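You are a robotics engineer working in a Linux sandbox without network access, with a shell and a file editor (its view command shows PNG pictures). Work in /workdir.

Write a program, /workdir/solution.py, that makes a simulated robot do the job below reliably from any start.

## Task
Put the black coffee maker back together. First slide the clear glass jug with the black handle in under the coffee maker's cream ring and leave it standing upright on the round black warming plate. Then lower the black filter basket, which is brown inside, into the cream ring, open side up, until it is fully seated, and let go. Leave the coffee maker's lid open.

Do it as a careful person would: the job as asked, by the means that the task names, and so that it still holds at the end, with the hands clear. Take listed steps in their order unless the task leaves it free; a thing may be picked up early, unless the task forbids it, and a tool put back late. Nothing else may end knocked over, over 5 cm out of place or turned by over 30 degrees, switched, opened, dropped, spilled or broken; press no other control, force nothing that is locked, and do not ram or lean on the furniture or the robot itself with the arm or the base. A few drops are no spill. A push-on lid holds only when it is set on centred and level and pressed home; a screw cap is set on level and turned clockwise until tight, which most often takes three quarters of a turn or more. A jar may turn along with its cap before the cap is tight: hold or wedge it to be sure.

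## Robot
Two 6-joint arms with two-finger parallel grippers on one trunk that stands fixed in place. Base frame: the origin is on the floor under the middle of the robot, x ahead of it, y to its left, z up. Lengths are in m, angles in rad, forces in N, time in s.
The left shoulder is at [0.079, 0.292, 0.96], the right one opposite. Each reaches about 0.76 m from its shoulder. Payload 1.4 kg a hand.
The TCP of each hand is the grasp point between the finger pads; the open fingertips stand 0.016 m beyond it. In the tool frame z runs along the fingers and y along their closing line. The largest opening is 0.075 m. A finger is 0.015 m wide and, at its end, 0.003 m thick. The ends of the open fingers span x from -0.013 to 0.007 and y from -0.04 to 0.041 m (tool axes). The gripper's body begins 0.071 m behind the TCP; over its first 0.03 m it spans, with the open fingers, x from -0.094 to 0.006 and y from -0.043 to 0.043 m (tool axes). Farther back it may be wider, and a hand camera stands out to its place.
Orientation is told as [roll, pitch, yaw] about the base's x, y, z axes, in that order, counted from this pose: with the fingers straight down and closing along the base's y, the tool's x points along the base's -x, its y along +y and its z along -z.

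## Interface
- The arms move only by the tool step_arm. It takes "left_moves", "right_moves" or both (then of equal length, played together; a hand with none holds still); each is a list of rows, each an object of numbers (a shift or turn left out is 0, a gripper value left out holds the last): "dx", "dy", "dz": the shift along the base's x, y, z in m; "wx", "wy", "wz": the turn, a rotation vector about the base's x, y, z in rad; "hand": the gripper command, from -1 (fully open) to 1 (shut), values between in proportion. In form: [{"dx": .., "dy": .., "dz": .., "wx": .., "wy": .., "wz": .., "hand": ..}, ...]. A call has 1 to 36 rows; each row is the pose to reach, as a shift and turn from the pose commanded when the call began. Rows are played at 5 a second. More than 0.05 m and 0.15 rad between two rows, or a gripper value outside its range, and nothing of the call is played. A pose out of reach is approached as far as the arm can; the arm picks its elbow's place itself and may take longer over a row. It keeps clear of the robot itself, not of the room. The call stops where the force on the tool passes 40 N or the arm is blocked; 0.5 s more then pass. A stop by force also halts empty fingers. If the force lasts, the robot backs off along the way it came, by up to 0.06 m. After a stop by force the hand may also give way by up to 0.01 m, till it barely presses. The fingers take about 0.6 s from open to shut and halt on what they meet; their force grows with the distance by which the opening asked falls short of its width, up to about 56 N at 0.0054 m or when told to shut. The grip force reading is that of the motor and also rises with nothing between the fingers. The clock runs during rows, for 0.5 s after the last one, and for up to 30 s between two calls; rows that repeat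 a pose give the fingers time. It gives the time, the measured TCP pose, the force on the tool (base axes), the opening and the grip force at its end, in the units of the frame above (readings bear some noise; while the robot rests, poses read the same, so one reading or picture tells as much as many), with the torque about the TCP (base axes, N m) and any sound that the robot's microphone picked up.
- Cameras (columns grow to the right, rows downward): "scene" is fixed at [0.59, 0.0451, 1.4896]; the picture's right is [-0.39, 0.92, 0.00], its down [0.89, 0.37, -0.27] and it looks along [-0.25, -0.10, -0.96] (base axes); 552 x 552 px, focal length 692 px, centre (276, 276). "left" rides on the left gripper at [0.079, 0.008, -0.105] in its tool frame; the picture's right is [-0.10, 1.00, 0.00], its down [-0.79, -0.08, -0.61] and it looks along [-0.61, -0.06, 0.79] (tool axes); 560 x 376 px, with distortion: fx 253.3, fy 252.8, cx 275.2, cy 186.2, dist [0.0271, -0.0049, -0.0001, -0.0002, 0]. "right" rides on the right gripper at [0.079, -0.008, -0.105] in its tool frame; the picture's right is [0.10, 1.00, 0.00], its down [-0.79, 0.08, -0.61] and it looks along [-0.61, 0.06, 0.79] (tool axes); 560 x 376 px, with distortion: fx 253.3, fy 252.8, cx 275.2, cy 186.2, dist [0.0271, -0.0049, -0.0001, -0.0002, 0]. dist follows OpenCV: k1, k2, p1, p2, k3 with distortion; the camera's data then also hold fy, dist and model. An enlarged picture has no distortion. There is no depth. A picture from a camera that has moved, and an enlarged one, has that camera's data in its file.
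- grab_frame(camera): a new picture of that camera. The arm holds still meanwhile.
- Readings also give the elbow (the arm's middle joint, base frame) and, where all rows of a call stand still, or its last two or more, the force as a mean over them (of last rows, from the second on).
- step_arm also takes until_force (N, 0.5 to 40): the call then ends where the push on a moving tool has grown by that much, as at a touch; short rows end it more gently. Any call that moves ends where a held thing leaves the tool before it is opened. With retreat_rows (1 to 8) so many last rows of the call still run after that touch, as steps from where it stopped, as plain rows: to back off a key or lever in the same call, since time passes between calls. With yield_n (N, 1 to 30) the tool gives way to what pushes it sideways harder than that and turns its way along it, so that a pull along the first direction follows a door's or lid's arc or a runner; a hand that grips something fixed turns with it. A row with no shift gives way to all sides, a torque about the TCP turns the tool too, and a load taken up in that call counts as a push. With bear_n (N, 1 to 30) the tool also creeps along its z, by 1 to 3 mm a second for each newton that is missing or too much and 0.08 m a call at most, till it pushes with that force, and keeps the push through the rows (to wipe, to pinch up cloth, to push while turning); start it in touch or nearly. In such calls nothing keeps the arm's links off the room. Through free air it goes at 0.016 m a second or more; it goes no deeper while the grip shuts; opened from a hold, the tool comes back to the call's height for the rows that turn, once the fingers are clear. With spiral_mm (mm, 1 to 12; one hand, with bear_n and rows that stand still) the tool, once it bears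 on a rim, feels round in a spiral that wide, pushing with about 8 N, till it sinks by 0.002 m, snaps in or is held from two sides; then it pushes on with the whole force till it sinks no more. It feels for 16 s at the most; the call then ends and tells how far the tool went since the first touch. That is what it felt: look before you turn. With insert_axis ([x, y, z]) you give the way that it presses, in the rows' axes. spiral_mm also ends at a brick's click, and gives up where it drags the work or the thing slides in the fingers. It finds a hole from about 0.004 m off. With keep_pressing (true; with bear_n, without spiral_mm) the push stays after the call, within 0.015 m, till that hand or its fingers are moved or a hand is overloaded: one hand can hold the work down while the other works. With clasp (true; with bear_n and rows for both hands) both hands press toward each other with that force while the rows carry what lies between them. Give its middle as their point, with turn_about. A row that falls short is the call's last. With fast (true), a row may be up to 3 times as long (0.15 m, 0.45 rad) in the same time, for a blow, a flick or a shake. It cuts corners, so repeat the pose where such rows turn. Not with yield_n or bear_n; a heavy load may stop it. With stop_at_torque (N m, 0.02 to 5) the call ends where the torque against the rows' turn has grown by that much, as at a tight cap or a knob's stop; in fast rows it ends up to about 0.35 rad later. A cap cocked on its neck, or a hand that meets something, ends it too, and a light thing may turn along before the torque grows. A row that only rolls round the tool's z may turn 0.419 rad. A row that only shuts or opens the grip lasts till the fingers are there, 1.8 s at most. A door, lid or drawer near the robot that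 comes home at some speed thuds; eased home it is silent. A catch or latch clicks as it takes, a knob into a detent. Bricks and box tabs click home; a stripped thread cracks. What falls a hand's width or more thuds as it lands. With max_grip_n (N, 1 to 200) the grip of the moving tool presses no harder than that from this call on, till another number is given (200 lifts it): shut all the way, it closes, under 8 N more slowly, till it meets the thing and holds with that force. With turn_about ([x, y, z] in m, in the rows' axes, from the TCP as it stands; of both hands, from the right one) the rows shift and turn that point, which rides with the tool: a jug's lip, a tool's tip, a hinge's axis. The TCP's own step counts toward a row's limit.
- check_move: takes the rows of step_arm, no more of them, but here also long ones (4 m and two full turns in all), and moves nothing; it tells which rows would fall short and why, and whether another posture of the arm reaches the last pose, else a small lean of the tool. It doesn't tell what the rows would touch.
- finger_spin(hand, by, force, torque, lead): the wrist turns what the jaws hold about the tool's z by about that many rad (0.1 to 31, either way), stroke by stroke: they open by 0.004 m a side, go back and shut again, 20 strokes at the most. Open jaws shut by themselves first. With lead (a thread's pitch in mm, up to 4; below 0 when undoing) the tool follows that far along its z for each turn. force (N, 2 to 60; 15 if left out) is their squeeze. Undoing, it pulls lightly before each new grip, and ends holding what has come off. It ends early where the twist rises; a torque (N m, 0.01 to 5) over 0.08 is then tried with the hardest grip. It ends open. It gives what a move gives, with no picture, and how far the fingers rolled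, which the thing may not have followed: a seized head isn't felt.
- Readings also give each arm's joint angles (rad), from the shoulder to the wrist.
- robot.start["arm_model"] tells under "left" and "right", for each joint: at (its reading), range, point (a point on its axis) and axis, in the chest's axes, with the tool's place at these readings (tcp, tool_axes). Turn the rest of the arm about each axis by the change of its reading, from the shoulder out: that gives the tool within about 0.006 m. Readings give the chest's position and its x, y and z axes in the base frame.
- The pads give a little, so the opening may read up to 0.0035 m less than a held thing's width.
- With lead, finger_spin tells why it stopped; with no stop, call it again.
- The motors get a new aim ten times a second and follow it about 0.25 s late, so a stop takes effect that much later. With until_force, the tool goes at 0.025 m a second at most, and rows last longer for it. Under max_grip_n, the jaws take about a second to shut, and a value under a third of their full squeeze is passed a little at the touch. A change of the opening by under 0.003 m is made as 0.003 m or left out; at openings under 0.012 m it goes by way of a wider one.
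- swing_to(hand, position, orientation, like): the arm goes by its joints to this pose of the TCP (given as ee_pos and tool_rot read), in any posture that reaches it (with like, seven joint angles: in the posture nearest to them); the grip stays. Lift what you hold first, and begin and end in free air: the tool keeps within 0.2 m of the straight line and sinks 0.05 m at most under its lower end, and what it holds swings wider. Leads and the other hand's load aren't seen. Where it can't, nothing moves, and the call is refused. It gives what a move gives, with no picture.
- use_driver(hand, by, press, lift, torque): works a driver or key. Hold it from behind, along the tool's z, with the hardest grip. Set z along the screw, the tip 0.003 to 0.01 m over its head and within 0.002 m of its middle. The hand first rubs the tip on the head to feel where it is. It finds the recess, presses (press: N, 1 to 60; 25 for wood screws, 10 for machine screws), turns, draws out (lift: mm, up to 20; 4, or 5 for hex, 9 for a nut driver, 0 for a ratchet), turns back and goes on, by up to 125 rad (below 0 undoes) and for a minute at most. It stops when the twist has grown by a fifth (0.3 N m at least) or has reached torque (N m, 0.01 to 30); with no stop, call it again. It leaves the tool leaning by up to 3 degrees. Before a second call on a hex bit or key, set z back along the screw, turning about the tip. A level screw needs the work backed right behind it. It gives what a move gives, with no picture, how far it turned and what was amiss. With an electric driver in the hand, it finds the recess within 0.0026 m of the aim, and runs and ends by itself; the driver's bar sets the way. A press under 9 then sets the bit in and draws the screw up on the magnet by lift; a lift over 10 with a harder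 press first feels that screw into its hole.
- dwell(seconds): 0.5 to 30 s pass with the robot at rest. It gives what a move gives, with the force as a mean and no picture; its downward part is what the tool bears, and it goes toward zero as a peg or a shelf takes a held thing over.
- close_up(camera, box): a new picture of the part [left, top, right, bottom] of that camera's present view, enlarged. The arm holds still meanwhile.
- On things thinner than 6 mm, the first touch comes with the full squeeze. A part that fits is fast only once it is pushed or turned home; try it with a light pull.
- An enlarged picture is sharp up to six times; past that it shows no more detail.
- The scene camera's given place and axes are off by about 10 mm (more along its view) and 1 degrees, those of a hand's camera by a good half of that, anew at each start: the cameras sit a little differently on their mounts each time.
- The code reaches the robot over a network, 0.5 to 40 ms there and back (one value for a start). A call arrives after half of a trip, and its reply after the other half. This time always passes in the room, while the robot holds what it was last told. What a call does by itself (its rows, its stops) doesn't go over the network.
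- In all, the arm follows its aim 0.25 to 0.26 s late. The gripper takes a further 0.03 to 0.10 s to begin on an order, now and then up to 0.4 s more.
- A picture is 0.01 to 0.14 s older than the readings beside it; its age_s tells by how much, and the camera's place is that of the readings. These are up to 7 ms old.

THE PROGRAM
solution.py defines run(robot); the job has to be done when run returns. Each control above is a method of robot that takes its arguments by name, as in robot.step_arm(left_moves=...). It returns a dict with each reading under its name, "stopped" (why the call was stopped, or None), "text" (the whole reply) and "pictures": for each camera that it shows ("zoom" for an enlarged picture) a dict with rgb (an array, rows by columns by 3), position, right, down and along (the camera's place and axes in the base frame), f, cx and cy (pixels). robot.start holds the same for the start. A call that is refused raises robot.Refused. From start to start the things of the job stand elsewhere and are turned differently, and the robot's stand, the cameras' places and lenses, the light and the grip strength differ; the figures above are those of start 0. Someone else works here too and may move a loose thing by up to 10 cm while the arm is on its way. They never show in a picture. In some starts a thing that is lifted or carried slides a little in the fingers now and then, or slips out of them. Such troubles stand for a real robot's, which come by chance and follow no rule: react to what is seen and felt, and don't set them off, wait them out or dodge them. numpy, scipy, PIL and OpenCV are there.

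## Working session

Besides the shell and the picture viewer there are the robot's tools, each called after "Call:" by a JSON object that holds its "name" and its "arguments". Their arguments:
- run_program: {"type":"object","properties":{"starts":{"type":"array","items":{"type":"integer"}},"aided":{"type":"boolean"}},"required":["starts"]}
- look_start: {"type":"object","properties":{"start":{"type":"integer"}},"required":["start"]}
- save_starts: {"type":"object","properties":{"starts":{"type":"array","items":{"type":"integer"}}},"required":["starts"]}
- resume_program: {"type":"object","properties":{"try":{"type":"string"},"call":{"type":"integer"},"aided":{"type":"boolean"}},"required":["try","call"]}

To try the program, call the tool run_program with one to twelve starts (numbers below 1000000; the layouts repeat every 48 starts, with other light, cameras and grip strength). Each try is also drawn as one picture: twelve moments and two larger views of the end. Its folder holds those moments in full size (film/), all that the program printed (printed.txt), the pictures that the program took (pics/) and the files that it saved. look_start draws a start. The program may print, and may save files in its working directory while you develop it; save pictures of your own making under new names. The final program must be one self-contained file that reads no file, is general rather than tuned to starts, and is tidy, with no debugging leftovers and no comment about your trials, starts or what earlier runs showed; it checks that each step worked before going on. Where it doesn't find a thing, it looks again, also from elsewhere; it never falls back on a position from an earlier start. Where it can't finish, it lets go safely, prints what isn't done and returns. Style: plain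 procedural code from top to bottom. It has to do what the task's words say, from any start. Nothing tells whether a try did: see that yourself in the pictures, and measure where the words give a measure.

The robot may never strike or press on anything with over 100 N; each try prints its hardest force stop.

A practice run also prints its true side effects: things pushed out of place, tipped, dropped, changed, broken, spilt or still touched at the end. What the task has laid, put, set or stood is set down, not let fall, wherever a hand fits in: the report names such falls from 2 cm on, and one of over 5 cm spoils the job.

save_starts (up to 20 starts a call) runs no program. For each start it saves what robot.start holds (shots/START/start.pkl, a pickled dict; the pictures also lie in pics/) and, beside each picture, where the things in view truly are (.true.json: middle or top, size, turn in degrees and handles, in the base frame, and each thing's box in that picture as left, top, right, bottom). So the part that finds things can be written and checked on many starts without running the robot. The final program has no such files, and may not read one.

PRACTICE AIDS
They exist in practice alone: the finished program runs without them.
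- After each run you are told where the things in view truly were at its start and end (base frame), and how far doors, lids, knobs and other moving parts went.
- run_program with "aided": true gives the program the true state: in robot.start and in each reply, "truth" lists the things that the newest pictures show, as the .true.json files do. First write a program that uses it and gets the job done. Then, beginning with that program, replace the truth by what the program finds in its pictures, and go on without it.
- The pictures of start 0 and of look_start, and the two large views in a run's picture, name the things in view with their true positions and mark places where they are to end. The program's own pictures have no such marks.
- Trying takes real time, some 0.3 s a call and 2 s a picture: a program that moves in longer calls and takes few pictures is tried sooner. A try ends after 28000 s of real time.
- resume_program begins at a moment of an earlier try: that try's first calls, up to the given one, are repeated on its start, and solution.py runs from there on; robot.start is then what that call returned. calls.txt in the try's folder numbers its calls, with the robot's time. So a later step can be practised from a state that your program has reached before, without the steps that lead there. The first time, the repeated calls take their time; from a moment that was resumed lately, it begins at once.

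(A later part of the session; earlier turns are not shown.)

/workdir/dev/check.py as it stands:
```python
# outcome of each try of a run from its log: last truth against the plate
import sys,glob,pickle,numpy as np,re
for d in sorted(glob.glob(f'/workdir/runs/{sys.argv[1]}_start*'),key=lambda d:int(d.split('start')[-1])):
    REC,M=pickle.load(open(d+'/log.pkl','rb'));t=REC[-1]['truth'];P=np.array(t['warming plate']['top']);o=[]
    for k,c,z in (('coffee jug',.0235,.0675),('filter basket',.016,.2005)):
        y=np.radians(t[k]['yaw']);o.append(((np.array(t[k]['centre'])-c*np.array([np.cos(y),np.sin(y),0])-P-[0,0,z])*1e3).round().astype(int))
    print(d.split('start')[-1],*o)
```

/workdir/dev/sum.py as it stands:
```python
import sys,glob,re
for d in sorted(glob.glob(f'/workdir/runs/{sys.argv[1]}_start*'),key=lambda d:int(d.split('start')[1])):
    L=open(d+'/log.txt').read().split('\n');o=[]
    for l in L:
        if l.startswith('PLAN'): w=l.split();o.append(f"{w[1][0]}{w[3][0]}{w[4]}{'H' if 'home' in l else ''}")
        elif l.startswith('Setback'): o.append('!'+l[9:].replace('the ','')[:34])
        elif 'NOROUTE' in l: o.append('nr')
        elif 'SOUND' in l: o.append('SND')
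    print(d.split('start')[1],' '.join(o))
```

Call:
{"name": "run_program", "arguments": {"starts": [72,73,74,75,76,77,78,79,80,81,82,83], "aided": true}}

```text
start 72: the program ran to its end; ended at 219 s after 126 calls; force stops 0; side effects: none; picture: runs/031_start72/film.png
truly, at the start (base frame, m): coffee jug middle [0.53, -0.17, 0.547], turned 55.0 degrees; warming plate top [0.521, 0.132, 0.449], turned -115.0 degrees; filter basket middle [0.356, -0.077, 0.526], turned -43.0 degrees; basket holder top [0.521, 0.132, 0.603], turned -115.0 degrees; coffee maker switch middle [0.443, 0.168, 0.639], turned to 0.0 degrees (shut 0.0, open 50.0); coffee maker lid middle [0.678, 0.059, 0.819], turned to 100.0 degrees (shut 0.0, open 100.0); radiator valve middle [0.548, -0.393, 0.668], turned to 0.0 degrees (shut 0.0, open 250.0); seasoning bottle middle [0.64, 0.555, 0.925], turned -45.0 degrees
truly, at the end (base frame, m): coffee jug middle [0.514, 0.155, 0.517], turned 115.0 degrees; filter basket middle [0.515, 0.145, 0.65], turned 125.0 degrees; coffee maker switch middle [0.443, 0.168, 0.639], turned to 0.0 degrees (shut 0.0, open 50.0); radiator valve middle [0.548, -0.393, 0.668], turned to 0.0 degrees (shut 0.0, open 250.0); high side table middle [0.417, -0.134, 0.239], turned -135.0 degrees; coffee maker lid middle [0.678, 0.059, 0.819], turned to 100.0 degrees (shut 0.0, open 100.0); coffee maker middle [0.557, 0.115, 0.561], turned -115.0 degrees; low side table middle [0.559, 0.134, 0.209], turned -135.0 degrees
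truly, parts that move: coffee maker switch turns from 0 (shut) to 50 (open) degrees: 0 at the start, 0 to 0 on the way, 0 at the end; coffee maker lid turns from 0 (shut) to 100 (open) degrees: 100 at the start, 100 to 100 on the way, 100 at the end; radiator valve turns from 0 (shut) to 250 (open) degrees: 0 at the start, 0 to 0 on the way, 0 at the end
Done.
real 464 cpu 58

start 73: the program ran to its end; ended at 282 s after 165 calls; force stops 0; side effects: none; picture: runs/031_start73/film.png
truly, at the start (base frame, m): coffee jug middle [0.457, -0.165, 0.547], turned -135.0 degrees; warming plate top [0.591, 0.203, 0.449], turned -115.0 degrees; filter basket middle [0.416, -0.003, 0.526], turned -136.0 degrees; basket holder top [0.591, 0.203, 0.603], turned -115.0 degrees; coffee maker switch middle [0.514, 0.239, 0.639], turned to 0.0 degrees (shut 0.0, open 50.0); floor cloth middle [0.341, -0.637, 0.695], its own corners [[0.435, -0.457, 0.656], [0.16, -0.732, 0.658], [0.258, -0.83, 0.706], [0.532, -0.553, 0.706]], 84% lying open; jar candle middle [0.368, -0.735, 0.857], turned -135.0 degrees; coffee maker lid middle [0.748, 0.13, 0.819], turned to 100.0 degrees (shut 0.0, open 100.0); radiator valve middle [0.619, -0.322, 0.668], turned to 0.0 degrees (shut 0.0, open 250.0); coffee maker middle [0.628, 0.186, 0.561], turned -115.0 degrees
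truly, at the end (base frame, m): coffee jug middle [0.571, 0.195, 0.517], turned -161.0 degrees; filter basket middle [0.582, 0.208, 0.65], turned 152.0 degrees; coffee maker switch middle [0.514, 0.239, 0.639], turned to 0.0 degrees (shut 0.0, open 50.0); radiator valve middle [0.619, -0.322, 0.668], turned to 0.0 degrees (shut 0.0, open 250.0); high side table middle [0.488, -0.064, 0.239], turned -135.0 degrees; coffee maker lid middle [0.748, 0.13, 0.819], turned to 100.0 degrees (shut 0.0, open 100.0); coffee maker middle [0.628, 0.186, 0.561], turned -115.0 degrees; low side table middle [0.629, 0.205, 0.209], turned -135.0 degrees
truly, parts that move: coffee maker switch turns from 0 (shut) to 50 (open) degrees: 0 at the start, 0 to 0 on the way, 0 at the end; coffee maker lid turns from 0 (shut) to 100 (open) degrees: 100 at the start, 100 to 100 on the way, 100 at the end; radiator valve turns from 0 (shut) to 250 (open) degrees: 0 at the start, 0 to 0 on the way, 0 at the end
Done.
real 734 cpu 82

start 74: the program ran to its end; ended at 319 s after 181 calls; force stops 0; side effects: none; picture: runs/031_start74/film.png
truly, at the start (base frame, m): coffee jug middle [0.349, -0.217, 0.547], turned 138.0 degrees; warming plate top [0.521, 0.132, 0.449], turned -115.0 degrees; filter basket middle [0.425, -0.074, 0.526], turned 137.0 degrees; basket holder top [0.521, 0.132, 0.603], turned -115.0 degrees; coffee maker switch middle [0.443, 0.168, 0.639], turned to 0.0 degrees (shut 0.0, open 50.0); radiator valve middle [0.548, -0.393, 0.668], turned to 0.0 degrees (shut 0.0, open 250.0); coffee maker lid middle [0.678, 0.059, 0.819], turned to 100.0 degrees (shut 0.0, open 100.0); high side table middle [0.417, -0.134, 0.239], turned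 -135.0 degrees; coffee maker middle [0.557, 0.115, 0.561], turned -115.0 degrees
truly, at the end (base frame, m): coffee jug middle [0.517, 0.153, 0.517], turned 114.0 degrees; filter basket middle [0.508, 0.14, 0.65], turned 154.0 degrees; coffee maker switch middle [0.443, 0.168, 0.639], turned to 0.0 degrees (shut 0.0, open 50.0); radiator valve middle [0.548, -0.393, 0.668], turned to 0.0 degrees (shut 0.0, open 250.0); high side table middle [0.417, -0.134, 0.239], turned -135.0 degrees; coffee maker lid middle [0.678, 0.059, 0.819], turned to 100.0 degrees (shut 0.0, open 100.0); coffee maker middle [0.557, 0.115, 0.561], turned -115.0 degrees; low side table middle [0.559, 0.134, 0.209], turned -135.0 degrees
truly, parts that move: coffee maker switch turns from 0 (shut) to 50 (open) degrees: 0 at the start, 0 to 0 on the way, 0 at the end; radiator valve turns from 0 (shut) to 250 (open) degrees: 0 at the start, 0 to 0 on the way, 0 at the end; coffee maker lid turns from 0 (shut) to 100 (open) degrees: 100 at the start, 100 to 100 on the way, 100 at the end; right brown slider slides from 0 (shut) to 620 (open) mm: 0 at the start, 0 to 0 on the way, 0 at the end
Setback: stopped in row 6 (left hand): the held thing left the tool; the commanded pose is now the measured one
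Done.
real 891 cpu 98

start 75: the program ran to its end; ended at 286 s after 166 calls; force stops 0; side effects: none; picture: runs/031_start75/film.png
truly, at the start (base frame, m): coffee jug middle [0.457, -0.165, 0.547], turned -135.0 degrees; warming plate top [0.591, 0.203, 0.449], turned -115.0 degrees; filter basket middle [0.564, -0.029, 0.526], turned 139.0 degrees; basket holder top [0.591, 0.203, 0.603], turned -115.0 degrees; coffee maker switch middle [0.514, 0.239, 0.639], turned to 0.0 degrees (shut 0.0, open 50.0); radiator valve middle [0.619, -0.322, 0.668], turned to 0.0 degrees (shut 0.0, open 250.0); high side table middle [0.488, -0.064, 0.239], turned -135.0 degrees; coffee maker lid middle [0.748, 0.13, 0.819], turned to 100.0 degrees (shut 0.0, open 100.0)
truly, at the end (base frame, m): coffee jug middle [0.572, 0.196, 0.517], turned -160.0 degrees; filter basket middle [0.58, 0.21, 0.65], turned 146.0 degrees; basket holder top [0.591, 0.203, 0.603], turned -115.0 degrees; coffee maker switch middle [0.514, 0.239, 0.639], turned to 0.0 degrees (shut 0.0, open 50.0); radiator valve middle [0.619, -0.322, 0.668], turned to 0.0 degrees (shut 0.0, open 250.0); high side table middle [0.488, -0.064, 0.239], turned -135.0 degrees; coffee maker middle [0.628, 0.186, 0.561], turned -115.0 degrees; coffee maker lid middle [0.748, 0.13, 0.819], turned to 100.0 degrees (shut 0.0, open 100.0); low side table middle [0.629, 0.205, 0.209], turned -135.0 degrees
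truly, parts that move: coffee maker switch turns from 0 (shut) to 50 (open) degrees: 0 at the start, 0 to 0 on the way, 0 at the end; radiator valve turns from 0 (shut) to 250 (open) degrees: 0 at the start, 0 to 0 on the way, 0 at the end; coffee maker lid turns from 0 (shut) to 100 (open) degrees: 100 at the start, 100 to 100 on the way, 100 at the end
Setback: the jug has slid in the fingers
Done.
real 783 cpu 88

start 76: the program ran to its end; ended at 272 s after 159 calls; force stops 0; side effects: none; picture: runs/031_start76/film.png
truly, at the start (base frame, m): coffee jug middle [0.485, -0.212, 0.547], turned 55.0 degrees; warming plate top [0.556, 0.168, 0.449], turned -115.0 degrees; filter basket middle [0.455, -0.025, 0.526], turned -135.0 degrees; basket holder top [0.556, 0.168, 0.603], turned -115.0 degrees; coffee maker switch middle [0.478, 0.204, 0.639], turned to 0.0 degrees (shut 0.0, open 50.0); radiator valve middle [0.584, -0.357, 0.668], turned to 0.0 degrees (shut 0.0, open 250.0); coffee maker lid middle [0.713, 0.094, 0.819], turned to 100.0 degrees (shut 0.0, open 100.0); high side table middle [0.453, -0.099, 0.239], turned -135.0 degrees; coffee maker middle [0.592, 0.151, 0.561], turned -115.0 degrees
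truly, at the end (base frame, m): coffee jug middle [0.539, 0.151, 0.517], turned -145.0 degrees; filter basket middle [0.545, 0.173, 0.65], turned 155.0 degrees; basket holder top [0.556, 0.168, 0.603], turned -115.0 degrees; coffee maker switch middle [0.478, 0.204, 0.639], turned to 0.0 degrees (shut 0.0, open 50.0); high side table middle [0.453, -0.099, 0.239], turned -135.0 degrees; radiator valve middle [0.584, -0.357, 0.668], turned to 0.0 degrees (shut 0.0, open 250.0); coffee maker lid middle [0.713, 0.094, 0.819], turned to 100.0 degrees (shut 0.0, open 100.0); coffee maker middle [0.592, 0.151, 0.561], turned -115.0 degrees; low side table middle [0.594, 0.17, 0.209], turned -135.0 degrees
truly, parts that move: coffee maker switch turns from 0 (shut) to 50 (open) degrees: 0 at the start, 0 to 0 on the way, 0 at the end; radiator valve turns from 0 (shut) to 250 (open) degrees: 0 at the start, 0 to 0 on the way, 0 at the end; coffee maker lid turns from 0 (shut) to 100 (open) degrees: 100 at the start, 100 to 100 on the way, 100 at the end
Done.
real 713 cpu 75

start 77: the program ran to its end; ended at 408 s after 222 calls; force stops 0; side effects: none; picture: runs/031_start77/film.png
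truly, at the start (base frame, m): coffee jug middle [0.347, -0.127, 0.547], turned -169.0 degrees; warming plate top [0.556, 0.168, 0.449], turned -115.0 degrees; filter basket middle [0.497, -0.024, 0.526], turned 133.0 degrees; basket holder top [0.556, 0.168, 0.603], turned -115.0 degrees; coffee maker switch middle [0.478, 0.204, 0.639], turned to 0.0 degrees (shut 0.0, open 50.0); coffee maker lid middle [0.713, 0.094, 0.819], turned to 100.0 degrees (shut 0.0, open 100.0); radiator valve middle [0.584, -0.357, 0.668], turned to 0.0 degrees (shut 0.0, open 250.0); high side table middle [0.453, -0.099, 0.239], turned -135.0 degrees
truly, at the end (base frame, m): coffee jug middle [0.542, 0.15, 0.517], turned -130.0 degrees; filter basket middle [0.545, 0.176, 0.65], turned 144.0 degrees; basket holder top [0.556, 0.168, 0.603], turned -115.0 degrees; coffee maker switch middle [0.478, 0.204, 0.639], turned to 0.0 degrees (shut 0.0, open 50.0); radiator valve middle [0.584, -0.357, 0.668], turned to 0.0 degrees (shut 0.0, open 250.0); high side table middle [0.453, -0.099, 0.239], turned -135.0 degrees; coffee maker lid middle [0.713, 0.094, 0.819], turned to 100.0 degrees (shut 0.0, open 100.0); coffee maker middle [0.592, 0.151, 0.561], turned -115.0 degrees; low side table middle [0.594, 0.17, 0.209], turned -135.0 degrees
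truly, parts that move: coffee maker switch turns from 0 (shut) to 50 (open) degrees: 0 at the start, 0 to 0 on the way, 0 at the end; coffee maker lid turns from 0 (shut) to 100 (open) degrees: 100 at the start, 100 to 100 on the way, 100 at the end; radiator valve turns from 0 (shut) to 250 (open) degrees: 0 at the start, 0 to 0 on the way, 0 at the end
Setback: stopped in row 6 (left hand): the held thing left the tool; the commanded pose is now the measured one
Done.
real 1037 cpu 127

start 78: the program ran to its end; ended at 298 s after 165 calls; force stops 0; side effects: none; picture: runs/031_start78/film.png
truly, at the start (base frame, m): coffee jug middle [0.528, -0.173, 0.547], turned -129.0 degrees; warming plate top [0.591, 0.203, 0.449], turned -115.0 degrees; filter basket middle [0.491, 0.01, 0.526], turned -135.0 degrees; basket holder top [0.591, 0.203, 0.603], turned -115.0 degrees; coffee maker switch middle [0.514, 0.239, 0.639], turned to 0.0 degrees (shut 0.0, open 50.0); radiator valve middle [0.619, -0.322, 0.668], turned to 0.0 degrees (shut 0.0, open 250.0); coffee maker lid middle [0.748, 0.13, 0.819], turned to 100.0 degrees (shut 0.0, open 100.0)
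truly, at the end (base frame, m): coffee jug middle [0.575, 0.189, 0.517], turned -140.0 degrees; filter basket middle [0.584, 0.213, 0.65], turned 144.0 degrees; coffee maker switch middle [0.514, 0.239, 0.639], turned to 0.0 degrees (shut 0.0, open 50.0); radiator valve middle [0.619, -0.322, 0.668], turned to 0.0 degrees (shut 0.0, open 250.0); high side table middle [0.488, -0.064, 0.239], turned -135.0 degrees; coffee maker middle [0.628, 0.186, 0.561], turned -115.0 degrees; coffee maker lid middle [0.748, 0.13, 0.819], turned to 100.0 degrees (shut 0.0, open 100.0); low side table middle [0.629, 0.205, 0.209], turned -135.0 degrees
truly, parts that move: coffee maker switch turns from 0 (shut) to 50 (open) degrees: 0 at the start, 0 to 0 on the way, 0 at the end; radiator valve turns from 0 (shut) to 250 (open) degrees: 0 at the start, 0 to 0 on the way, 0 at the end; coffee maker lid turns from 0 (shut) to 100 (open) degrees: 100 at the start, 100 to 100 on the way, 100 at the end
Setback: the basket has slid in the fingers
Done.
real 826 cpu 97

start 79: the program ran to its end; ended at 312 s after 180 calls; force stops 0; side effects: none; picture: runs/031_start79/film.png
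truly, at the start (base frame, m): coffee jug middle [0.421, -0.201, 0.547], turned -135.0 degrees; warming plate top [0.556, 0.168, 0.449], turned -115.0 degrees; filter basket middle [0.396, -0.017, 0.526], turned -133.0 degrees; basket holder top [0.556, 0.168, 0.603], turned -115.0 degrees; radiator valve middle [0.584, -0.357, 0.668], turned to 0.0 degrees (shut 0.0, open 250.0); coffee maker switch middle [0.478, 0.204, 0.639], turned to 0.0 degrees (shut 0.0, open 50.0); coffee maker lid middle [0.713, 0.094, 0.819], turned to 100.0 degrees (shut 0.0, open 100.0); high side table middle [0.453, -0.099, 0.239], turned -135.0 degrees
truly, at the end (base frame, m): coffee jug middle [0.536, 0.151, 0.517], turned -150.0 degrees; filter basket middle [0.547, 0.175, 0.65], turned 156.0 degrees; basket holder top [0.556, 0.168, 0.603], turned -115.0 degrees; coffee maker switch middle [0.478, 0.204, 0.639], turned to 0.0 degrees (shut 0.0, open 50.0); radiator valve middle [0.584, -0.357, 0.668], turned to 0.0 degrees (shut 0.0, open 250.0); high side table middle [0.453, -0.099, 0.239], turned -135.0 degrees; coffee maker lid middle [0.713, 0.094, 0.819], turned to 100.0 degrees (shut 0.0, open 100.0); coffee maker middle [0.592, 0.151, 0.561], turned -115.0 degrees; low side table middle [0.594, 0.17, 0.209], turned -135.0 degrees
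truly, parts that move: radiator valve turns from 0 (shut) to 250 (open) degrees: 0 at the start, 0 to 0 on the way, 0 at the end; coffee maker switch turns from 0 (shut) to 50 (open) degrees: 0 at the start, 0 to 0 on the way, 0 at the end; coffee maker lid turns from 0 (shut) to 100 (open) degrees: 100 at the start, 100 to 100 on the way, 100 at the end
Setback: the basket is not where it was
Done.
real 821 cpu 98

start 80: the program ran to its end; ended at 299 s after 173 calls; force stops 0; side effects: none; picture: runs/031_start80/film.png
truly, at the start (base frame, m): coffee jug middle [0.445, -0.257, 0.547], turned -143.0 degrees; warming plate top [0.521, 0.132, 0.449], turned -115.0 degrees; filter basket middle [0.42, -0.061, 0.526], turned -135.0 degrees; basket holder top [0.521, 0.132, 0.603], turned -115.0 degrees; coffee maker switch middle [0.443, 0.168, 0.639], turned to 0.0 degrees (shut 0.0, open 50.0); radiator valve middle [0.548, -0.393, 0.668], turned to 0.0 degrees (shut 0.0, open 250.0); coffee maker lid middle [0.678, 0.059, 0.819], turned to 100.0 degrees (shut 0.0, open 100.0); high side table middle [0.417, -0.134, 0.239], turned -135.0 degrees
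truly, at the end (base frame, m): coffee jug middle [0.509, 0.111, 0.517], turned -125.0 degrees; filter basket middle [0.508, 0.138, 0.65], turned 155.0 degrees; basket holder top [0.521, 0.132, 0.603], turned -115.0 degrees; coffee maker switch middle [0.443, 0.168, 0.639], turned to 0.0 degrees (shut 0.0, open 50.0); radiator valve middle [0.548, -0.393, 0.668], turned to 0.0 degrees (shut 0.0, open 250.0); high side table middle [0.417, -0.134, 0.239], turned -135.0 degrees; coffee maker lid middle [0.678, 0.059, 0.819], turned to 100.0 degrees (shut 0.0, open 100.0); coffee maker middle [0.557, 0.115, 0.561], turned -115.0 degrees; low side table middle [0.559, 0.134, 0.209], turned -135.0 degrees
truly, parts that move: coffee maker switch turns from 0 (shut) to 50 (open) degrees: 0 at the start, 0 to 0 on the way, 0 at the end; radiator valve turns from 0 (shut) to 250 (open) degrees: 0 at the start, 0 to 0 on the way, 0 at the end; coffee maker lid turns from 0 (shut) to 100 (open) degrees: 100 at the start, 100 to 100 on the way, 100 at the end
Done.
real 841 cpu 91

start 81: the program ran to its end; ended at 312 s after 172 calls; force stops 0; side effects: none; picture: runs/031_start81/film.png
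truly, at the start (base frame, m): coffee jug middle [0.405, -0.257, 0.547], turned -55.0 degrees; warming plate top [0.521, 0.132, 0.449], turned -115.0 degrees; filter basket middle [0.493, -0.101, 0.526], turned 137.0 degrees; basket holder top [0.521, 0.132, 0.603], turned -115.0 degrees; coffee maker switch middle [0.443, 0.168, 0.639], turned to 0.0 degrees (shut 0.0, open 50.0); coffee maker lid middle [0.678, 0.059, 0.819], turned to 100.0 degrees (shut 0.0, open 100.0); radiator valve middle [0.548, -0.393, 0.668], turned to 0.0 degrees (shut 0.0, open 250.0); coffee maker middle [0.557, 0.115, 0.561], turned -115.0 degrees
truly, at the end (base frame, m): coffee jug middle [0.512, 0.151, 0.517], turned 115.0 degrees; filter basket middle [0.509, 0.139, 0.65], turned 155.0 degrees; basket holder top [0.521, 0.132, 0.603], turned -115.0 degrees; coffee maker switch middle [0.443, 0.168, 0.639], turned to 0.0 degrees (shut 0.0, open 50.0); radiator valve middle [0.548, -0.393, 0.668], turned to 0.0 degrees (shut 0.0, open 250.0); high side table middle [0.417, -0.134, 0.239], turned -135.0 degrees; coffee maker lid middle [0.678, 0.059, 0.819], turned to 100.0 degrees (shut 0.0, open 100.0); coffee maker middle [0.557, 0.115, 0.561], turned -115.0 degrees; low side table middle [0.559, 0.134, 0.209], turned -135.0 degrees
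truly, parts that move: coffee maker switch turns from 0 (shut) to 50 (open) degrees: 0 at the start, 0 to 0 on the way, 0 at the end; coffee maker lid turns from 0 (shut) to 100 (open) degrees: 100 at the start, 100 to 100 on the way, 100 at the end; radiator valve turns from 0 (shut) to 250 (open) degrees: 0 at the start, 0 to 0 on the way, 0 at the end
Done.
real 785 cpu 95

start 82: the program ran to its end; ended at 268 s after 160 calls; force stops 0; side effects: none; picture: runs/031_start82/film.png
truly, at the start (base frame, m): coffee jug middle [0.541, -0.161, 0.547], turned 37.0 degrees; warming plate top [0.556, 0.168, 0.449], turned -115.0 degrees; filter basket middle [0.455, -0.025, 0.526], turned -135.0 degrees; basket holder top [0.556, 0.168, 0.603], turned -115.0 degrees; coffee maker switch middle [0.478, 0.204, 0.639], turned to 0.0 degrees (shut 0.0, open 50.0); jar candle middle [0.332, -0.771, 0.857], turned -135.0 degrees; floor cloth middle [0.305, -0.672, 0.695], its own corners [[0.4, -0.492, 0.656], [0.125, -0.767, 0.658], [0.223, -0.865, 0.706], [0.497, -0.588, 0.706]], 84% lying open; coffee maker lid middle [0.713, 0.094, 0.819], turned to 100.0 degrees (shut 0.0, open 100.0); radiator valve middle [0.584, -0.357, 0.668], turned to 0.0 degrees (shut 0.0, open 250.0); coffee maker middle [0.592, 0.151, 0.561], turned -115.0 degrees
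truly, at the end (base frame, m): coffee jug middle [0.535, 0.156, 0.517], turned -156.0 degrees; filter basket middle [0.546, 0.174, 0.65], turned 147.0 degrees; coffee maker switch middle [0.478, 0.204, 0.639], turned to 0.0 degrees (shut 0.0, open 50.0); radiator valve middle [0.584, -0.357, 0.668], turned to 0.0 degrees (shut 0.0, open 250.0); high side table middle [0.453, -0.099, 0.239], turned -135.0 degrees; coffee maker lid middle [0.713, 0.094, 0.819], turned to 100.0 degrees (shut 0.0, open 100.0); coffee maker middle [0.592, 0.151, 0.561], turned -115.0 degrees; low side table middle [0.594, 0.17, 0.209], turned -135.0 degrees
truly, parts that move: coffee maker switch turns from 0 (shut) to 50 (open) degrees: 0 at the start, 0 to 0 on the way, 0 at the end; coffee maker lid turns from 0 (shut) to 100 (open) degrees: 100 at the start, 100 to 100 on the way, 100 at the end; radiator valve turns from 0 (shut) to 250 (open) degrees: 0 at the start, 0 to 0 on the way, 0 at the end
Done.
real 705 cpu 69

start 83: the program ran to its end; ended at 342 s after 183 calls; force stops 0; side effects: none; picture: runs/031_start83/film.png
truly, at the start (base frame, m): coffee jug middle [0.51, -0.238, 0.547], turned 45.0 degrees; warming plate top [0.556, 0.097, 0.449], turned -115.0 degrees; filter basket middle [0.455, -0.096, 0.526], turned -135.0 degrees; basket holder top [0.556, 0.097, 0.603], turned -115.0 degrees; coffee maker switch middle [0.478, 0.133, 0.639], turned to 0.0 degrees (shut 0.0, open 50.0); coffee maker lid middle [0.713, 0.024, 0.819], turned to 100.0 degrees (shut 0.0, open 100.0); radiator valve middle [0.584, -0.428, 0.668], turned to 0.0 degrees (shut 0.0, open 250.0); coffee maker middle [0.592, 0.08, 0.561], turned -115.0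 degrees; high side table middle [0.453, -0.17, 0.239], turned -135.0 degrees
truly, at the end (base frame, m): coffee jug middle [0.535, 0.088, 0.517], turned -160.0 degrees; filter basket middle [0.545, 0.102, 0.65], turned 154.0 degrees; basket holder top [0.556, 0.097, 0.603], turned -115.0 degrees; coffee maker switch middle [0.478, 0.133, 0.639], turned to 0.0 degrees (shut 0.0, open 50.0); high side table middle [0.453, -0.17, 0.239], turned -135.0 degrees; radiator valve middle [0.584, -0.428, 0.668], turned to 0.0 degrees (shut 0.0, open 250.0); coffee maker lid middle [0.713, 0.024, 0.819], turned to 100.0 degrees (shut 0.0, open 100.0); coffee maker middle [0.592, 0.08, 0.561], turned -115.0 degrees; low side table middle [0.594, 0.099, 0.209], turned -135.0 degrees
truly, parts that move: coffee maker switch turns from 0 (shut) to 50 (open) degrees: 0 at the start, 0 to 0 on the way, 0 at the end; coffee maker lid turns from 0 (shut) to 100 (open) degrees: 100 at the start, 100 to 100 on the way, 100 at the end; radiator valve turns from 0 (shut) to 250 (open) degrees: 0 at the start, 0 to 0 on the way, 0 at the end
Setback: the basket is not where it was
Done.
real 900 cpu 100
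```

```bash
cd /workdir && python dev/check.py 031 | tr '\n' ';'; echo; python dev/sum.py 031 | cut -c1-150; python dev/outs.py 31 | cut -c1-110; grep -n -B5 -A8 "basket has slid" runs/031_start78/log.txt | cut -c1-135
```

```text
72 [3 2 1] [3 0 1];73 [2 0 1] [ 5 -3  1];74 [6 0 1] [1 1 1];75 [3 1 1] [ 2 -2  1];76 [ 2 -4  1] [ 4 -2  1];77 [1 0 1] [ 2 -1  1];78 [2 1 1] [6 1 1];79 [ 0 -5  1] [6 0 1];80 [ 1 -2  1] [ 2 -1  1];81 [ 1 -2  1] [3 0 1];82 [ 0 -2  1] [ 3 -3  1];83 [ 1 -1  1] [ 3 -2  1];
72 jr#16 jl#2H bl#2H
73 bl#37 jr#6 jl#4H bl#4H
74 br#49 jl#8 jl#2H !stopped in row 6 (left hand): held jl#4H br#15H
75 bl#106 jr#8 !jug has slid in fingers jr#8 jl#4H bl#4H
76 bl#43 jr#10 jl#4H bl#4H
77 br#17 jl#8 !stopped in row 6 (left hand): held jr#8 jr#4H br#11 bl#10H
78 br#49 jr#5H jr#4H bl#4H !basket has slid in fingers bl#4H
79 bl#37 !basket is not where it was bl#43 jr#8 jl#4H bl#4H
80 br#43 jr#5H jr#4H bl#37H
81 br#49 jr#16 jl#2H bl#43H
82 br#49 jr#10 jl#4H bl#4H
83 br#43 !basket is not where it was br#49 jr#31 jl#2H bl#4H
031_start74 jug #2H row 6 moved 6cm h5 r7 tobasket19 -> tilt 0 z 0.547
031_start77 jug #8 row 6 moved 4cm h4 r5 tobasket15 -> tilt 0 z 0.547
130-L51 c131 l F- b0.76/107/-11 j- M[-2 2]-0 J[-3 4 0]-0 t0/0 Bh[-3 1 2]4 t1/1
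131-  m l8 [0 0 1] 0.2 F [ 3 -3 -4] w 0.0048 
132-L52 c133 l F0.99/80/0 b0.82/128/-7 j- M[-2 2]-0 J[-3 4 0]-0 t0/0 Bh[-5 2 2]5 t2/2
133-  m l8 [ 0 -1  1] 0.2 F [ 3 -2 -3] w 0.0034 
134-L53 c135 l F0.84/84/0 b0.79/109/-12 j- M[-2 2]-0 J[-3 4 0]-0 t0/0 Bh[-6 2 1]12 t9/10
135:Setback: the basket has slid in the fingers
136-  m r10 [0 1 2] 0.4 F [-1 -1  1] w 0.075 
137-L54 c137 r F0.80/309/47 b0.97/95/0 j- M[-2 2]-1 J[-3 4 0]-0 t0/0 Bh[-4 -1 1]11 t10/10
138-L55 c138 l F0.80/81/0 b0.78/112/-12 j- M[-2 2]-1 J[-3 4 0]-0 t0/0 Bh[-5 0 1]11 t9/10
139-  m r3 [0 0 0] 0.2 F [-2 -1  4] w 0.075 
140-L56 c140 r F0.81/338/60 b0.90/97/0 j0.90/103/33 M[-2 2]-1 J[-3 3 0]-0 t0/0 Bh[-5 1 1]12 t10/10
141-L57 c141 l F0.84/88/0 b0.82/127/-11 j- M[-2 2]-1 J[-3 3 0]-0 t0/0 Bh[-5 1 1]12 t9/10
142-PLAN basket 1.1 left #4 az60 p62 home
143-  m r13 [ 0 -1  0] 0.4 F [-6 -2  0] w 0.075 
```

```bash
cd /workdir; ls; wc -l src/*.py; cat dev/build.py
```

```text
dev
pics
runs
shots
solution.py
src
src_v1
src_v2
src_v3
src_v4
src_v5
src_v6
src_v7
start0
view
  148 src/p1_frames.py
  148 src/p2_shapes.py
  476 src/p3_see.py
  358 src/p4_plan.py
  385 src/p5_move.py
 1515 total
import glob,sys,re
s=''.join(open(f).read() for f in sorted(glob.glob('/workdir/src/p[0-9]_*.py')))
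if 'final' in sys.argv: s=re.sub(r'(?m)^ *if DEBUG.*\n','',s)
else: s+=open('/workdir/dev/debug.py').read()
open('/workdir/solution.py','w').write(s);compile(s,'solution.py','exec');print(s.count('\n'),'lines')
```

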